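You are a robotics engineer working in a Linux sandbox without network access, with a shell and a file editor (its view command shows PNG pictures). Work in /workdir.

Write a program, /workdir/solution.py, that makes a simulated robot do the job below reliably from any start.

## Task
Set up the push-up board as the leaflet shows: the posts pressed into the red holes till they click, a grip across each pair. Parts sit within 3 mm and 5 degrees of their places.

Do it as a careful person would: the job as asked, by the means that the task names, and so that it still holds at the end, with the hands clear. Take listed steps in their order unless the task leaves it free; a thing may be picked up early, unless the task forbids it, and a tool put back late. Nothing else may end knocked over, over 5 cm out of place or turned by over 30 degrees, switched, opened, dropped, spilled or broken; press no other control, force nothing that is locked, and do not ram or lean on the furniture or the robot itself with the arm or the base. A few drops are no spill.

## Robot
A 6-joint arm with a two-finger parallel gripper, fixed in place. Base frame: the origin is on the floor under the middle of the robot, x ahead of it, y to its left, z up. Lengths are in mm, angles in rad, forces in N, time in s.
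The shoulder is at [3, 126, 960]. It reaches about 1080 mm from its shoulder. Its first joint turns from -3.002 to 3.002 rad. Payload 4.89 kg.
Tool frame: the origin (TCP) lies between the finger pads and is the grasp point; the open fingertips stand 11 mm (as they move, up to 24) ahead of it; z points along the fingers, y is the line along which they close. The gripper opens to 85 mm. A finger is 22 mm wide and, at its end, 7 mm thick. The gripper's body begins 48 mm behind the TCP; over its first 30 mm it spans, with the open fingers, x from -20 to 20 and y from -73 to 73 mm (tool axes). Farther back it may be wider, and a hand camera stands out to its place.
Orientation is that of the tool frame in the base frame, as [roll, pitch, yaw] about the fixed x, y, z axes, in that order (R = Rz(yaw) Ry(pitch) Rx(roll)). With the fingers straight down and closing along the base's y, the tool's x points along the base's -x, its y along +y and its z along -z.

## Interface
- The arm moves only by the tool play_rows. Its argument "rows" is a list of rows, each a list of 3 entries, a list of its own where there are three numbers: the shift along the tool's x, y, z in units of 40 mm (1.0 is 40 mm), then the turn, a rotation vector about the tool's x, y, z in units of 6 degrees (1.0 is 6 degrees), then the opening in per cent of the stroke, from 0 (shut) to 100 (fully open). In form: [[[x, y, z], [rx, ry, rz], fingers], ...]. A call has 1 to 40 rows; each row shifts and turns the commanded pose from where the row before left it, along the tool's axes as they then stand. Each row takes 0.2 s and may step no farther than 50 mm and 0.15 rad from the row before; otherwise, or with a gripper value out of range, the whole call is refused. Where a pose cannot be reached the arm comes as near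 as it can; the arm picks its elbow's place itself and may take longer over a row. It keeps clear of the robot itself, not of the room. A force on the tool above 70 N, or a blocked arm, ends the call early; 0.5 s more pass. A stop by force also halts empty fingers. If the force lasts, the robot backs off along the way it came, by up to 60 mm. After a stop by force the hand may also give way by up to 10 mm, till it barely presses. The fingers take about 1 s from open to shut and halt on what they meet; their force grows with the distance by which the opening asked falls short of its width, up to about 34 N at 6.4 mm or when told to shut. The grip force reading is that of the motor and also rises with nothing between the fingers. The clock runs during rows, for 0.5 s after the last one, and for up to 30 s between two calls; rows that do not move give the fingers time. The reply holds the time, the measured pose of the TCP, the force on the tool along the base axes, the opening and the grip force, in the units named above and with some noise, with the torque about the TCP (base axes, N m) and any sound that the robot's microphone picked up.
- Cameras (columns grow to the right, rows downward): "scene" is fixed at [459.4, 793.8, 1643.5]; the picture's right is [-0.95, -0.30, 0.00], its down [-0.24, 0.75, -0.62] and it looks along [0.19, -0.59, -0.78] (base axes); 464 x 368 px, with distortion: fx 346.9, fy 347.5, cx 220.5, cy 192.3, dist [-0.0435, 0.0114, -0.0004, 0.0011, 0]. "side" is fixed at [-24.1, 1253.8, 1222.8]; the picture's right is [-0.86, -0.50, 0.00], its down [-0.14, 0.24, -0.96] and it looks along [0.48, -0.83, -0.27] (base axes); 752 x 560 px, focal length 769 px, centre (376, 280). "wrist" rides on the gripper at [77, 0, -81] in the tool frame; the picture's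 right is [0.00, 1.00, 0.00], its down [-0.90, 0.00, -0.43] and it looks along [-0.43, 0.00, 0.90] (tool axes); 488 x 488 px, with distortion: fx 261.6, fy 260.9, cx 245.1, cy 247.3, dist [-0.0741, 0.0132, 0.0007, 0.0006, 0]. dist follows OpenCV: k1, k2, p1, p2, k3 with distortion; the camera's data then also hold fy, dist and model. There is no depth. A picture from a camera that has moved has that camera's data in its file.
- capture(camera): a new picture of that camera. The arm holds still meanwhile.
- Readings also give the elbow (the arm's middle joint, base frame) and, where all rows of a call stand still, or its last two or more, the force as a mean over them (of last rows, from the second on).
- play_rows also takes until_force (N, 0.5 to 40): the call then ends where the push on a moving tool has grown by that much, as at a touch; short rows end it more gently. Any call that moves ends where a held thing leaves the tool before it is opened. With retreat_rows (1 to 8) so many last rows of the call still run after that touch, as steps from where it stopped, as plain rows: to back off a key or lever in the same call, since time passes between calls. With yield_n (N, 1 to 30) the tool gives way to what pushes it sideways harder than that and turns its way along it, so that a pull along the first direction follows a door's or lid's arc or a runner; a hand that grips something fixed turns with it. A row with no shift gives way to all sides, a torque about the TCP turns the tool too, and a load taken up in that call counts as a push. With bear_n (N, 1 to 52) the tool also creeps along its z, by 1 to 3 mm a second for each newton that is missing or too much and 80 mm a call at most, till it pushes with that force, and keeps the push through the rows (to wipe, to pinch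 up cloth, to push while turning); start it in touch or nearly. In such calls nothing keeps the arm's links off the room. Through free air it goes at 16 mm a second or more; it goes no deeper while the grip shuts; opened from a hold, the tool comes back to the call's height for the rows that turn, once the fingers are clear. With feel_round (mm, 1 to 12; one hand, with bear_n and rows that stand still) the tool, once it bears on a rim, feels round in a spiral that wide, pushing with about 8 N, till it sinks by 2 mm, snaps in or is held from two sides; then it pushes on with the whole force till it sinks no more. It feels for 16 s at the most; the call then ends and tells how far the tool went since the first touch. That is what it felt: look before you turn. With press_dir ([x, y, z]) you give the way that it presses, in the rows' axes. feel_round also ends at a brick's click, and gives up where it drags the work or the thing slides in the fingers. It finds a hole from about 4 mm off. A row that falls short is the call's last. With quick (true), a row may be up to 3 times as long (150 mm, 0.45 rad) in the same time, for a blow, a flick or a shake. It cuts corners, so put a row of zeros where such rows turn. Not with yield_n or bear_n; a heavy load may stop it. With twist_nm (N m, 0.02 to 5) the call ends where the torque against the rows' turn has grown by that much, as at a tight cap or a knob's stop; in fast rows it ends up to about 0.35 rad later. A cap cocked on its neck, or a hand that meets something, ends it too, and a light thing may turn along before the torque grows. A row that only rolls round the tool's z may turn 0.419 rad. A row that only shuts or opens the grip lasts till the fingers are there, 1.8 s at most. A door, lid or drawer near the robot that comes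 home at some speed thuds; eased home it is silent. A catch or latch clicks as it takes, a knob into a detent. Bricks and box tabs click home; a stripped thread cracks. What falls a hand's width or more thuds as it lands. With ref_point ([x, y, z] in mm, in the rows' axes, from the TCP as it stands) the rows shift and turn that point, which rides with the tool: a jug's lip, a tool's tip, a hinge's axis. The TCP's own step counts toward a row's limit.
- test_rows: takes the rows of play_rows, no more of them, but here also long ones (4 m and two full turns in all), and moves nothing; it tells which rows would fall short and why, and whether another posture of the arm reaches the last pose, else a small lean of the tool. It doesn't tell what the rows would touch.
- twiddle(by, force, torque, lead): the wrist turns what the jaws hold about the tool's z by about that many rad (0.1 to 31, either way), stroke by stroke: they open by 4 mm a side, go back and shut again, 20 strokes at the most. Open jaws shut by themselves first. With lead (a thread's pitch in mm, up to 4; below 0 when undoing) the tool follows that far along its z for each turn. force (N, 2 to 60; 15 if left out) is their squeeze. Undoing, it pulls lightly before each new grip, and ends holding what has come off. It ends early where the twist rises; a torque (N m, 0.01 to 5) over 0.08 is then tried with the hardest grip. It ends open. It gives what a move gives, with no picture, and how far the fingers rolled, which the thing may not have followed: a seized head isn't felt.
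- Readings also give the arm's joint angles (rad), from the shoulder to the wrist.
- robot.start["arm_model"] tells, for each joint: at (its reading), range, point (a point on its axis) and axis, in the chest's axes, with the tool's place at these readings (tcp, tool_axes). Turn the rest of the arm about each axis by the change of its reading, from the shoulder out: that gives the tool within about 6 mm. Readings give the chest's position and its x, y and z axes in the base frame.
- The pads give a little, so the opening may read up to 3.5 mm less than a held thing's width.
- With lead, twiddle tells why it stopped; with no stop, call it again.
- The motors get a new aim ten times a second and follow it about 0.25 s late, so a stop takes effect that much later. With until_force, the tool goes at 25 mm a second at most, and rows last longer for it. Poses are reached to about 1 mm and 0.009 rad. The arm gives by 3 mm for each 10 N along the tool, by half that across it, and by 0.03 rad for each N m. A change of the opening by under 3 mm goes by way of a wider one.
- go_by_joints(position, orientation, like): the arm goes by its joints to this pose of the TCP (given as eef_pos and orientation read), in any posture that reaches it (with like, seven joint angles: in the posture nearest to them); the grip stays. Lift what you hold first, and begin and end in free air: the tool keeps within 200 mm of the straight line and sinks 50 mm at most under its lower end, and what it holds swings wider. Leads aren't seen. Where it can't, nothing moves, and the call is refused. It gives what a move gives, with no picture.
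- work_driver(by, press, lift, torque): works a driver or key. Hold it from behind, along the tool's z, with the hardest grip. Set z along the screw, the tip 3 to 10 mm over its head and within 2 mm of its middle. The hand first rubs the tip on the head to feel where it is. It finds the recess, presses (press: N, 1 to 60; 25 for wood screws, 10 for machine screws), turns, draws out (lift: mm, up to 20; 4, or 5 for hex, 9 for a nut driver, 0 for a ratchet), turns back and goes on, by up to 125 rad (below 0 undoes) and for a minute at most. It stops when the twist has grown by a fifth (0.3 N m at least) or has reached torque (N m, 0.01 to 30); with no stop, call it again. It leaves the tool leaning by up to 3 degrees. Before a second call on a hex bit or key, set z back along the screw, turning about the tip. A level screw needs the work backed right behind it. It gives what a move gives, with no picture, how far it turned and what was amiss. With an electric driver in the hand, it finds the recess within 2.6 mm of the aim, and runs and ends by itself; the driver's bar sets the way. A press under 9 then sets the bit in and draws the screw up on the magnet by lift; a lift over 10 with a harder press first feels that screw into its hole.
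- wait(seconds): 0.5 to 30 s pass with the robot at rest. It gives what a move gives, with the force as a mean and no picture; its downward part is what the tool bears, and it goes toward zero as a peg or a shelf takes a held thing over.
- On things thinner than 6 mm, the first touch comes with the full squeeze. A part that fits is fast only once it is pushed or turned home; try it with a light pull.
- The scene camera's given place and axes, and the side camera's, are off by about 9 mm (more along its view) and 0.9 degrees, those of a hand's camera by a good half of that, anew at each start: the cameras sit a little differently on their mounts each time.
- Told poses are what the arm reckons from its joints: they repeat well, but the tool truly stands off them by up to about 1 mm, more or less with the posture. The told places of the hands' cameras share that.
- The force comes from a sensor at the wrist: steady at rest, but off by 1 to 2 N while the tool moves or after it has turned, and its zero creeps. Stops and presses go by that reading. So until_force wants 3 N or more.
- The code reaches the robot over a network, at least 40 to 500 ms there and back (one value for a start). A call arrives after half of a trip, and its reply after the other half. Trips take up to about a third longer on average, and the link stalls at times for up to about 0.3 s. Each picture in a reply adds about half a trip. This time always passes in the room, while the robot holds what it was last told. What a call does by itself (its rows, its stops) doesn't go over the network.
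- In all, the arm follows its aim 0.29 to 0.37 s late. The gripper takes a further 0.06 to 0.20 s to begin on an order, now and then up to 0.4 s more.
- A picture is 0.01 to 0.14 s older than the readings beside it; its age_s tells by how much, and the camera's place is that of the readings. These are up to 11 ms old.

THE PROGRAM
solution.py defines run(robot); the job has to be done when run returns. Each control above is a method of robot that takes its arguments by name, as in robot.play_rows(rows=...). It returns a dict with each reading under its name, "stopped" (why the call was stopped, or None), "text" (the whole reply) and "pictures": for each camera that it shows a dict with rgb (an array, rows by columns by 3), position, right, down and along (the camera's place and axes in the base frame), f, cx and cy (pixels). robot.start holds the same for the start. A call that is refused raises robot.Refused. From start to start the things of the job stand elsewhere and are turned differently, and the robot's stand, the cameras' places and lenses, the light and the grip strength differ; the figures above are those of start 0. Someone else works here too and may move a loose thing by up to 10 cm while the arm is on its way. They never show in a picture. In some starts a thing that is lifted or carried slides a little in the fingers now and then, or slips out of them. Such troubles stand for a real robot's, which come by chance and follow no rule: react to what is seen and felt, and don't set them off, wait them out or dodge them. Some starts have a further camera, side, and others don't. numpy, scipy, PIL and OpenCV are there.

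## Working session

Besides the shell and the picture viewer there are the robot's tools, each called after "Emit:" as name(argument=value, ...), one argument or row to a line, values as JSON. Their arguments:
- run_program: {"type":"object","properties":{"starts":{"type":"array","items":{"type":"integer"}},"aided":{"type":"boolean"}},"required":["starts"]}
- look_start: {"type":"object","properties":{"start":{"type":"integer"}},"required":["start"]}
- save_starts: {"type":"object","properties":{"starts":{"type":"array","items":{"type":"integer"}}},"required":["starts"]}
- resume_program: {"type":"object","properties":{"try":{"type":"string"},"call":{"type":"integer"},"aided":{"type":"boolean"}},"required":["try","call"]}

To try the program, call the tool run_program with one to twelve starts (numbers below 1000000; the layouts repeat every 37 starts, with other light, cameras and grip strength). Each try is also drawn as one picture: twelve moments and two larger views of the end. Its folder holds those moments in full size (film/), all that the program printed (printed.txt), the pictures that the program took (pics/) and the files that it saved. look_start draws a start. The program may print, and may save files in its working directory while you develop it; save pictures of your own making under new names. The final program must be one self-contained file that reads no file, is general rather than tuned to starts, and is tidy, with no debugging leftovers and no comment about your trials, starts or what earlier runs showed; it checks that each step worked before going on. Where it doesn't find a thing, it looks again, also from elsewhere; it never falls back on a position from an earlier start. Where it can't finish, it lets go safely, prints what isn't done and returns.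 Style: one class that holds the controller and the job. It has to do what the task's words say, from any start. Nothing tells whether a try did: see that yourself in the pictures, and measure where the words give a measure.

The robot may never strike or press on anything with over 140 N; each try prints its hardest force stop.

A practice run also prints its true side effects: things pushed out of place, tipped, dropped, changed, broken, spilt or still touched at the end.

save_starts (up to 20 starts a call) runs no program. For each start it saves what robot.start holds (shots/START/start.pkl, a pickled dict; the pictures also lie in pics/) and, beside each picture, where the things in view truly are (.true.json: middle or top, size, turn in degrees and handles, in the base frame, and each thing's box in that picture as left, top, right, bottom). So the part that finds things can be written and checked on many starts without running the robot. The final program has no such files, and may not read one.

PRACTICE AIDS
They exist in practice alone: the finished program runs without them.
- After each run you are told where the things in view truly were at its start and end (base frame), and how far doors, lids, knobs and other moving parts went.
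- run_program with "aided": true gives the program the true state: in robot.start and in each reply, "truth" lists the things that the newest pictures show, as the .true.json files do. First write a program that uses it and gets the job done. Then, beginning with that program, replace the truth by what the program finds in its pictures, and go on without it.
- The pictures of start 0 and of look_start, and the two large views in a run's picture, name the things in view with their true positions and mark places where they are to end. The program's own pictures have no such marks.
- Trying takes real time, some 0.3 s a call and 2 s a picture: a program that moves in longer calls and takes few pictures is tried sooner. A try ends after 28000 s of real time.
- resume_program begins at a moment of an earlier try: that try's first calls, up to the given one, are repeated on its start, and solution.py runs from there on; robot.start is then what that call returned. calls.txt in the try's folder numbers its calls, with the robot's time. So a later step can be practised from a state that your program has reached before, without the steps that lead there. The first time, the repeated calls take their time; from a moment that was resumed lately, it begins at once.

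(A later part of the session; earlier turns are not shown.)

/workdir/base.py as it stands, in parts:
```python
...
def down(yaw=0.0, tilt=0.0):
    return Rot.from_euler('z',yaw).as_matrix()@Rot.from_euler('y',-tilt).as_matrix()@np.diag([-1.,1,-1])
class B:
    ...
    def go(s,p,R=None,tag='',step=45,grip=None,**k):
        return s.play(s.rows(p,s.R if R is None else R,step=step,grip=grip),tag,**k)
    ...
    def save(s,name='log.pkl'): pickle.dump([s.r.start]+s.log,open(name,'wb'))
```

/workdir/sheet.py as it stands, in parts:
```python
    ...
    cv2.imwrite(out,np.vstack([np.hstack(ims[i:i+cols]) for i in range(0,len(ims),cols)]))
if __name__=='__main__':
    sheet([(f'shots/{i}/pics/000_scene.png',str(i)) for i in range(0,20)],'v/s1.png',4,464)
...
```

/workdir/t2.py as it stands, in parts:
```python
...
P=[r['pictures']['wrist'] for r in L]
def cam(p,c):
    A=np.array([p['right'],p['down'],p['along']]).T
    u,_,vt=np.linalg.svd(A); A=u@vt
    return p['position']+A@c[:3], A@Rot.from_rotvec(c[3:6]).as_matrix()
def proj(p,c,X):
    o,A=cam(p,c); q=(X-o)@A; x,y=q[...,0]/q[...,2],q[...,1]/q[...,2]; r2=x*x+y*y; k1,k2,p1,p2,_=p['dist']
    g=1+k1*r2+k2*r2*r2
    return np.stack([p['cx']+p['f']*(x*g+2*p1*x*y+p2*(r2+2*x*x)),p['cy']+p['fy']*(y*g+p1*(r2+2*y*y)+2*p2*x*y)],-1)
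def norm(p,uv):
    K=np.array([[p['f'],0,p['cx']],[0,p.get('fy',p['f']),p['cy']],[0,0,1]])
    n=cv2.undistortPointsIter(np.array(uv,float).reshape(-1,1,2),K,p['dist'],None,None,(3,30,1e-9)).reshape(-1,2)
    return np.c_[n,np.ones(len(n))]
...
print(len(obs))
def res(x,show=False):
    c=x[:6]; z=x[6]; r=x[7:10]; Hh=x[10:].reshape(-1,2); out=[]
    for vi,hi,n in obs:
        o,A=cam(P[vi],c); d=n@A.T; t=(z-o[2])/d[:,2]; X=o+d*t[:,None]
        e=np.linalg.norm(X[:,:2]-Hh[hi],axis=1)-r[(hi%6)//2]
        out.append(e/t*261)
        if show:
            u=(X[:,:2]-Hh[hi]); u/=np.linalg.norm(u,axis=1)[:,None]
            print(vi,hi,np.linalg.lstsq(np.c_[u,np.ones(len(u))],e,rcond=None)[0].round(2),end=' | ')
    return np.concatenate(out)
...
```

View /workdir/v/a.png

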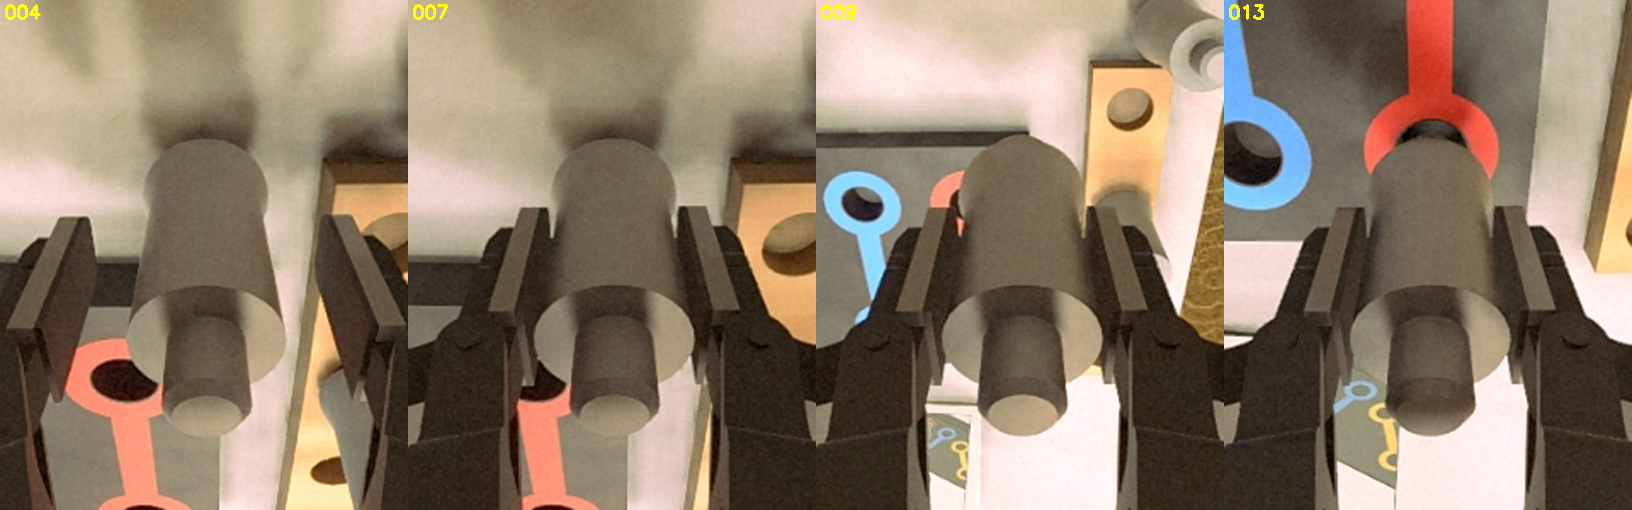

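```bash
cd /workdir; cat > t3.py <<'E'
import pickle, numpy as np, cv2, json
exec(open('t2.py').read().split("def res(")[0])
def res(x):
    c=x[:6]; z=764; r=x[6:9]; Hh=H0+x[9:11]; out=[]
    for vi,hi,n in obs:
        o,A=cam(P[vi],c); d=n@A.T; t=(z-o[2])/d[:,2]; X=o+d*t[:,None]
        out.append((np.linalg.norm(X[:,:2]-Hh[hi],axis=1)-r[(hi%6)//2])/t*261)
    return np.concatenate(out)
H0=np.array([(x,s*y) for s in(1,-1) for x,y in((-55,242.7),(55,242.7),(-55,174.8),(55,174.8),(-33.9,112.5),(43.9,35))])+[530,100]
s=least_squares(res,np.r_[np.zeros(6),24,24,24,0,0],loss='soft_l1',f_scale=0.3,x_scale='jac'); print(s.x.round(4)); c=s.x[:6]
np.save('c11.npy',c)
def rect(p,o,ex,ey,xs,ys):
    X=o+xs[None,:,None]*ex+ys[:,None,None]*ey
    uv=proj(p,c,X).astype(np.float32); return cv2.remap(p['rgb'],uv[...,0],uv[...,1],cv2.INTER_CUBIC)[...,::-1].copy()
def grid(im,xs,ys,st):
    for i,x in enumerate(xs):
        if abs(x/st-round(x/st))<1e-6: cv2.line(im,(i,0),(i,8),(0,255,0)); cv2.putText(im,str(int(x)),(i-8,20),0,0.35,(0,255,0))
    for i,x in enumerate(ys):
        if abs(x/st-round(x/st))<1e-6: cv2.line(im,(0,i),(8,i),(0,255,0)); cv2.putText(im,str(int(x)),(10,i+3),0,0.35,(0,255,0))
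    return im
if __name__=='__main__':
    xs=np.arange(250,1250,1.); ys=np.arange(560,-140,-1.)
    a=grid(rect(P[10],np.array([0,0,740.]),np.array([1,0,0]),np.array([0,1,0]),xs,ys),xs,ys,50)
    xs=np.arange(660,860,.25); ys=np.arange(490,315,-.25)
    b=grid(rect(P[9],np.array([0,0,757.]),np.array([1,0,0]),np.array([0,1,0]),xs,ys),xs,ys,10)
    cv2.imwrite('v/a.png',np.hstack([a,b]))
E
python3 t3.py
```

```text
52
[ 2.09950e+00 -2.03580e+00 -4.16400e-01 -6.30000e-03 -3.20000e-03
  3.10000e-03  2.45415e+01  2.43580e+01  2.46466e+01 -8.61400e-01
  3.95000e-02]
```

View /workdir/v/a.png

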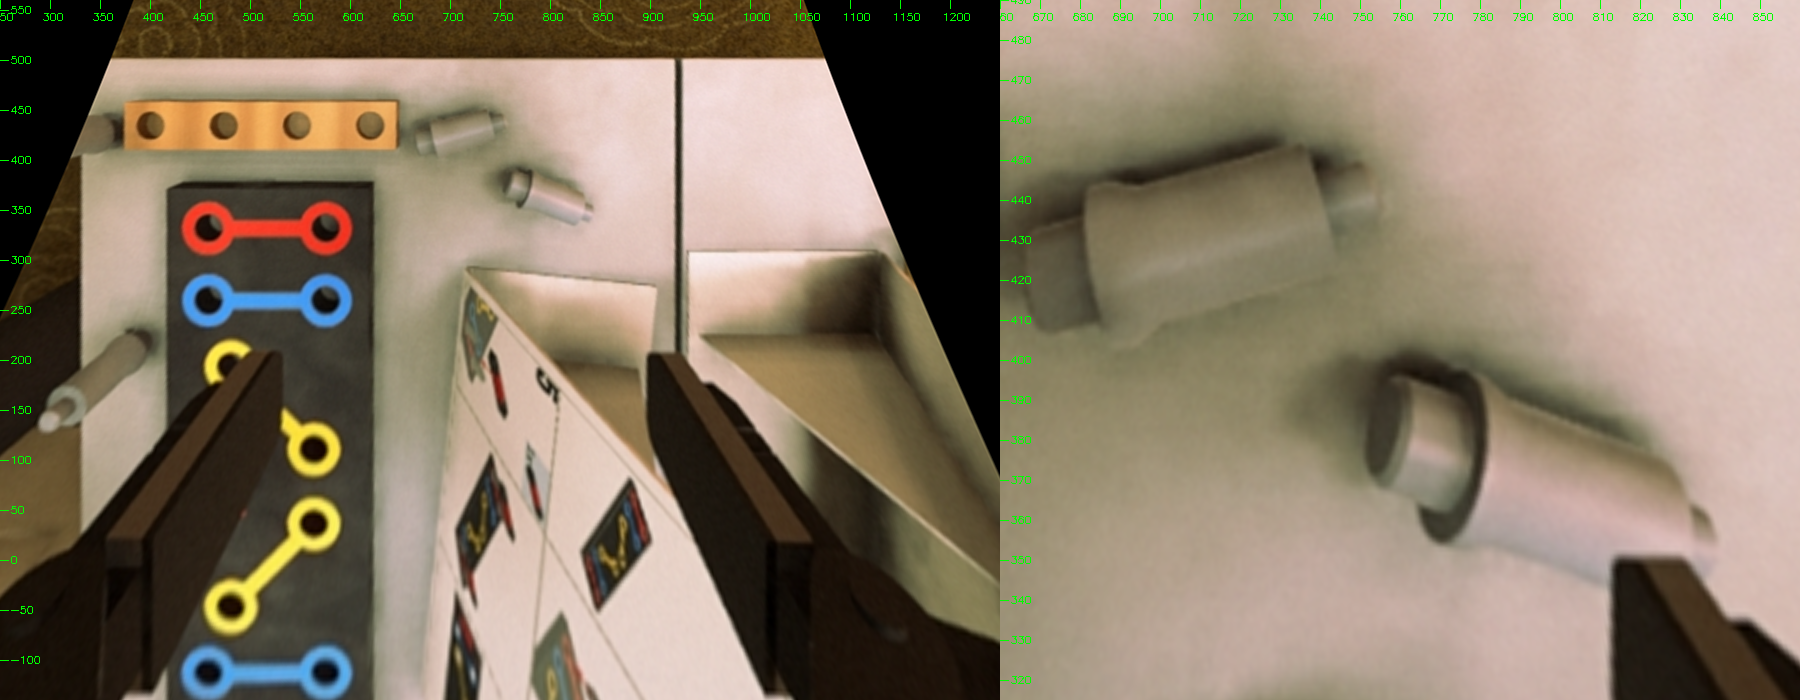

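```bash
cd /workdir; cat > t4.py <<'E'
from t3 import *
def ray(p,uv):
    o,A=cam(p,c); return o,norm(p,[uv])[0]@A.T
def plane(p,uv,z):
    o,d=ray(p,uv); return o+d*(z-o[2])/d[2]
p=P[2]
bl=plane(p,(30+400-1-90/3,130+290-1-745/3),741); br=plane(p,(30+400-1-1147/3,130+290-1-822/3),741)
print(bl,br,np.linalg.norm(bl-br))
ex=(br-bl)/np.linalg.norm(br-bl); back=np.cross([0,0,1],ex); mid=(bl+br)/2
ims=[]
for vi,sl in ((2,25),(1,25)):
    ey=back*np.sin(np.radians(sl))+np.array([0,0,1])*np.cos(np.radians(sl))
    xs=np.arange(-230,230,.5); ys=np.arange(320,-20,-.5)
    ims.append(grid(rect(P[vi],mid,ex,ey,xs,ys),xs,ys,20))
cv2.imwrite('v/a.png',np.hstack(ims))
E
python3 t4.py
```

```text
52
[ 2.09950e+00 -2.03580e+00 -4.16400e-01 -6.30000e-03 -3.20000e-03
  3.10000e-03  2.45415e+01  2.43580e+01  2.46466e+01 -8.61400e-01
  3.95000e-02]
[715.88996385 293.56424001 741.        ] [ 672.98577108 -124.00506978  741.        ] 419.76767173632544
```

View /workdir/v/a.png

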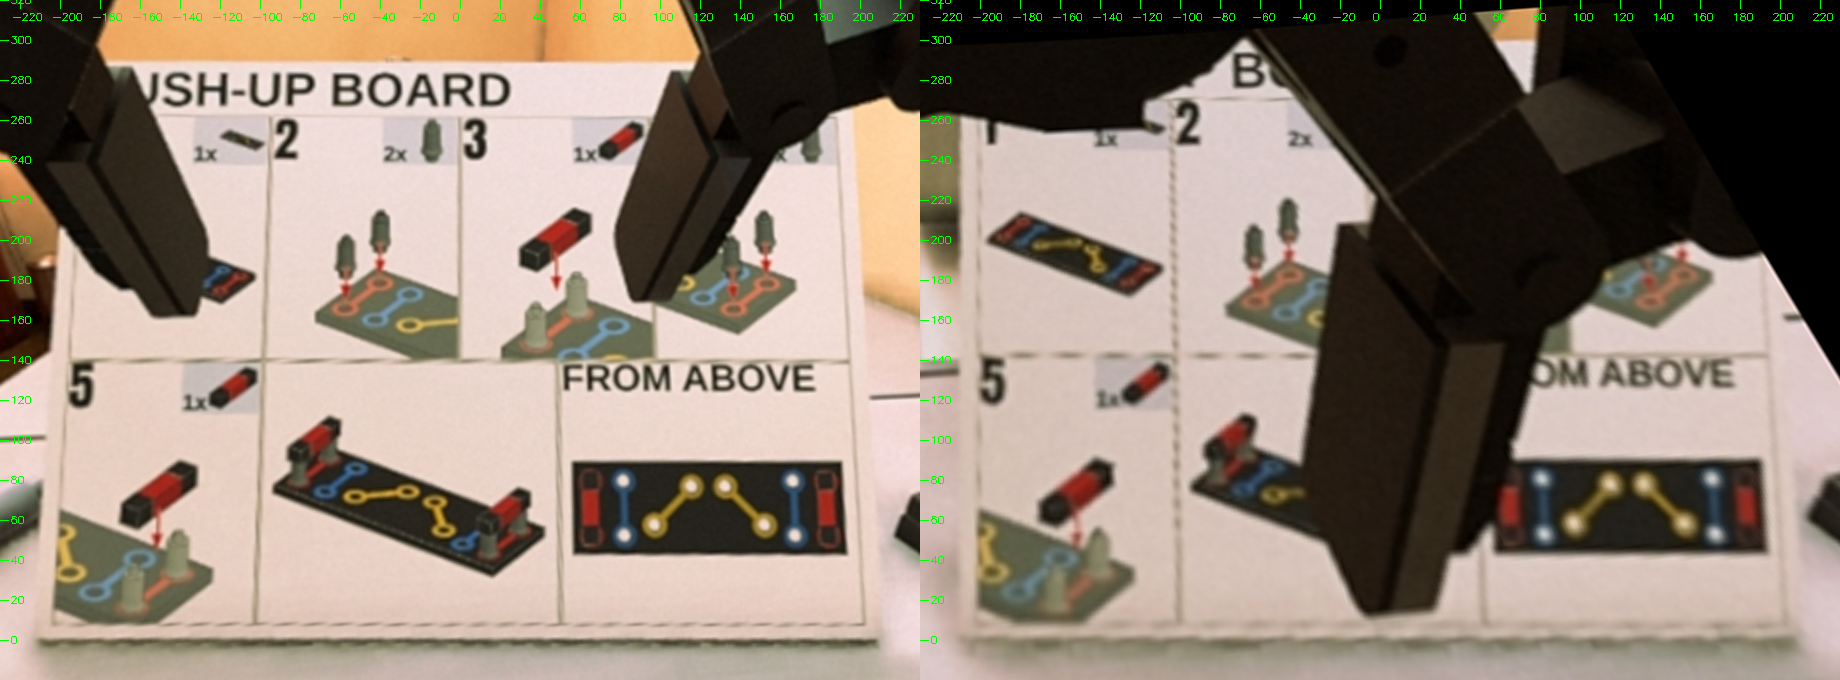

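```bash
cd /workdir; python3 - <<'E'
import json,glob
B={}
for i in range(37):
    for f in glob.glob(f'shots/{i}/pics/*.true.json'):
        for t in json.load(open(f))['things']:
            if t['name']=='push-up board': B[i]=t['centre'][:2]
print(B)
E
cat > ex.py <<'E'
import cv2
def rough(p):
    hsv=cv2.cvtColor(p['rgb'],cv2.COLOR_RGB2HSV)
    m=((hsv[...,0]>90)&(hsv[...,0]<120)&(hsv[...,1]>70)&(hsv[...,2]>80))
    return m
def run(robot):
    b=B(robot); T=list(robot.start['truth'])
    def cap():
        r=b.cap(); r['eef_pos']=b.last['eef_pos']; r['orientation']=b.last['orientation']; r['opening']=b.last['opening']; r['joints']=b.last['joint angles']; T.extend(r['truth'])
    b.go([b.p[0],b.p[1],1100])
    b.go([480,200,1150],down(0)); cap()
    bd=[t for t in T if t['name']=='push-up board']
    if not bd: b.go([560,200,1200],down(0,-0.3)); cap(); bd=[t for t in T if t['name']=='push-up board']
    bx,by=bd[0]['centre'][:2]
    b.go([bx-60,by-330,1070],down(0)); cap()
    b.go([bx-70,by-60,1000],down(0.5,-0.45)); cap()
    b.go([bx-110,by+140,1000],down(-0.3,0.2)); cap()
    b.go([bx-40,by+340,1050],down(0)); cap()
    b.go([bx+150,by+340,1070],down(-1.57)); cap()
    b.go([bx-60,by+300,980],down(-1.57,-0.3)); cap()
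    b.save()
E
cat base.py ex.py > solution.py
```

```text
{0: [730.0, 200.0], 1: [630.0, 250.0], 3: [530.0, 250.0], 4: [630.0, 100.0], 5: [580.0, 200.0], 6: [580.0, 200.0], 7: [680.0, 150.0], 8: [630.0, 150.0], 11: [530.0, 100.0], 15: [580.0, 150.0], 16: [580.0, 200.0], 19: [580.0, 300.0], 21: [530.0, 250.0], 22: [530.0, 250.0], 26: [530.0, 150.0], 27: [580.0, 150.0], 28: [630.0, 200.0], 29: [580.0, 250.0], 30: [680.0, 200.0], 31: [730.0, 200.0], 32: [630.0, 100.0], 33: [580.0, 200.0], 34: [580.0, 200.0], 36: [680.0, 150.0]}
```

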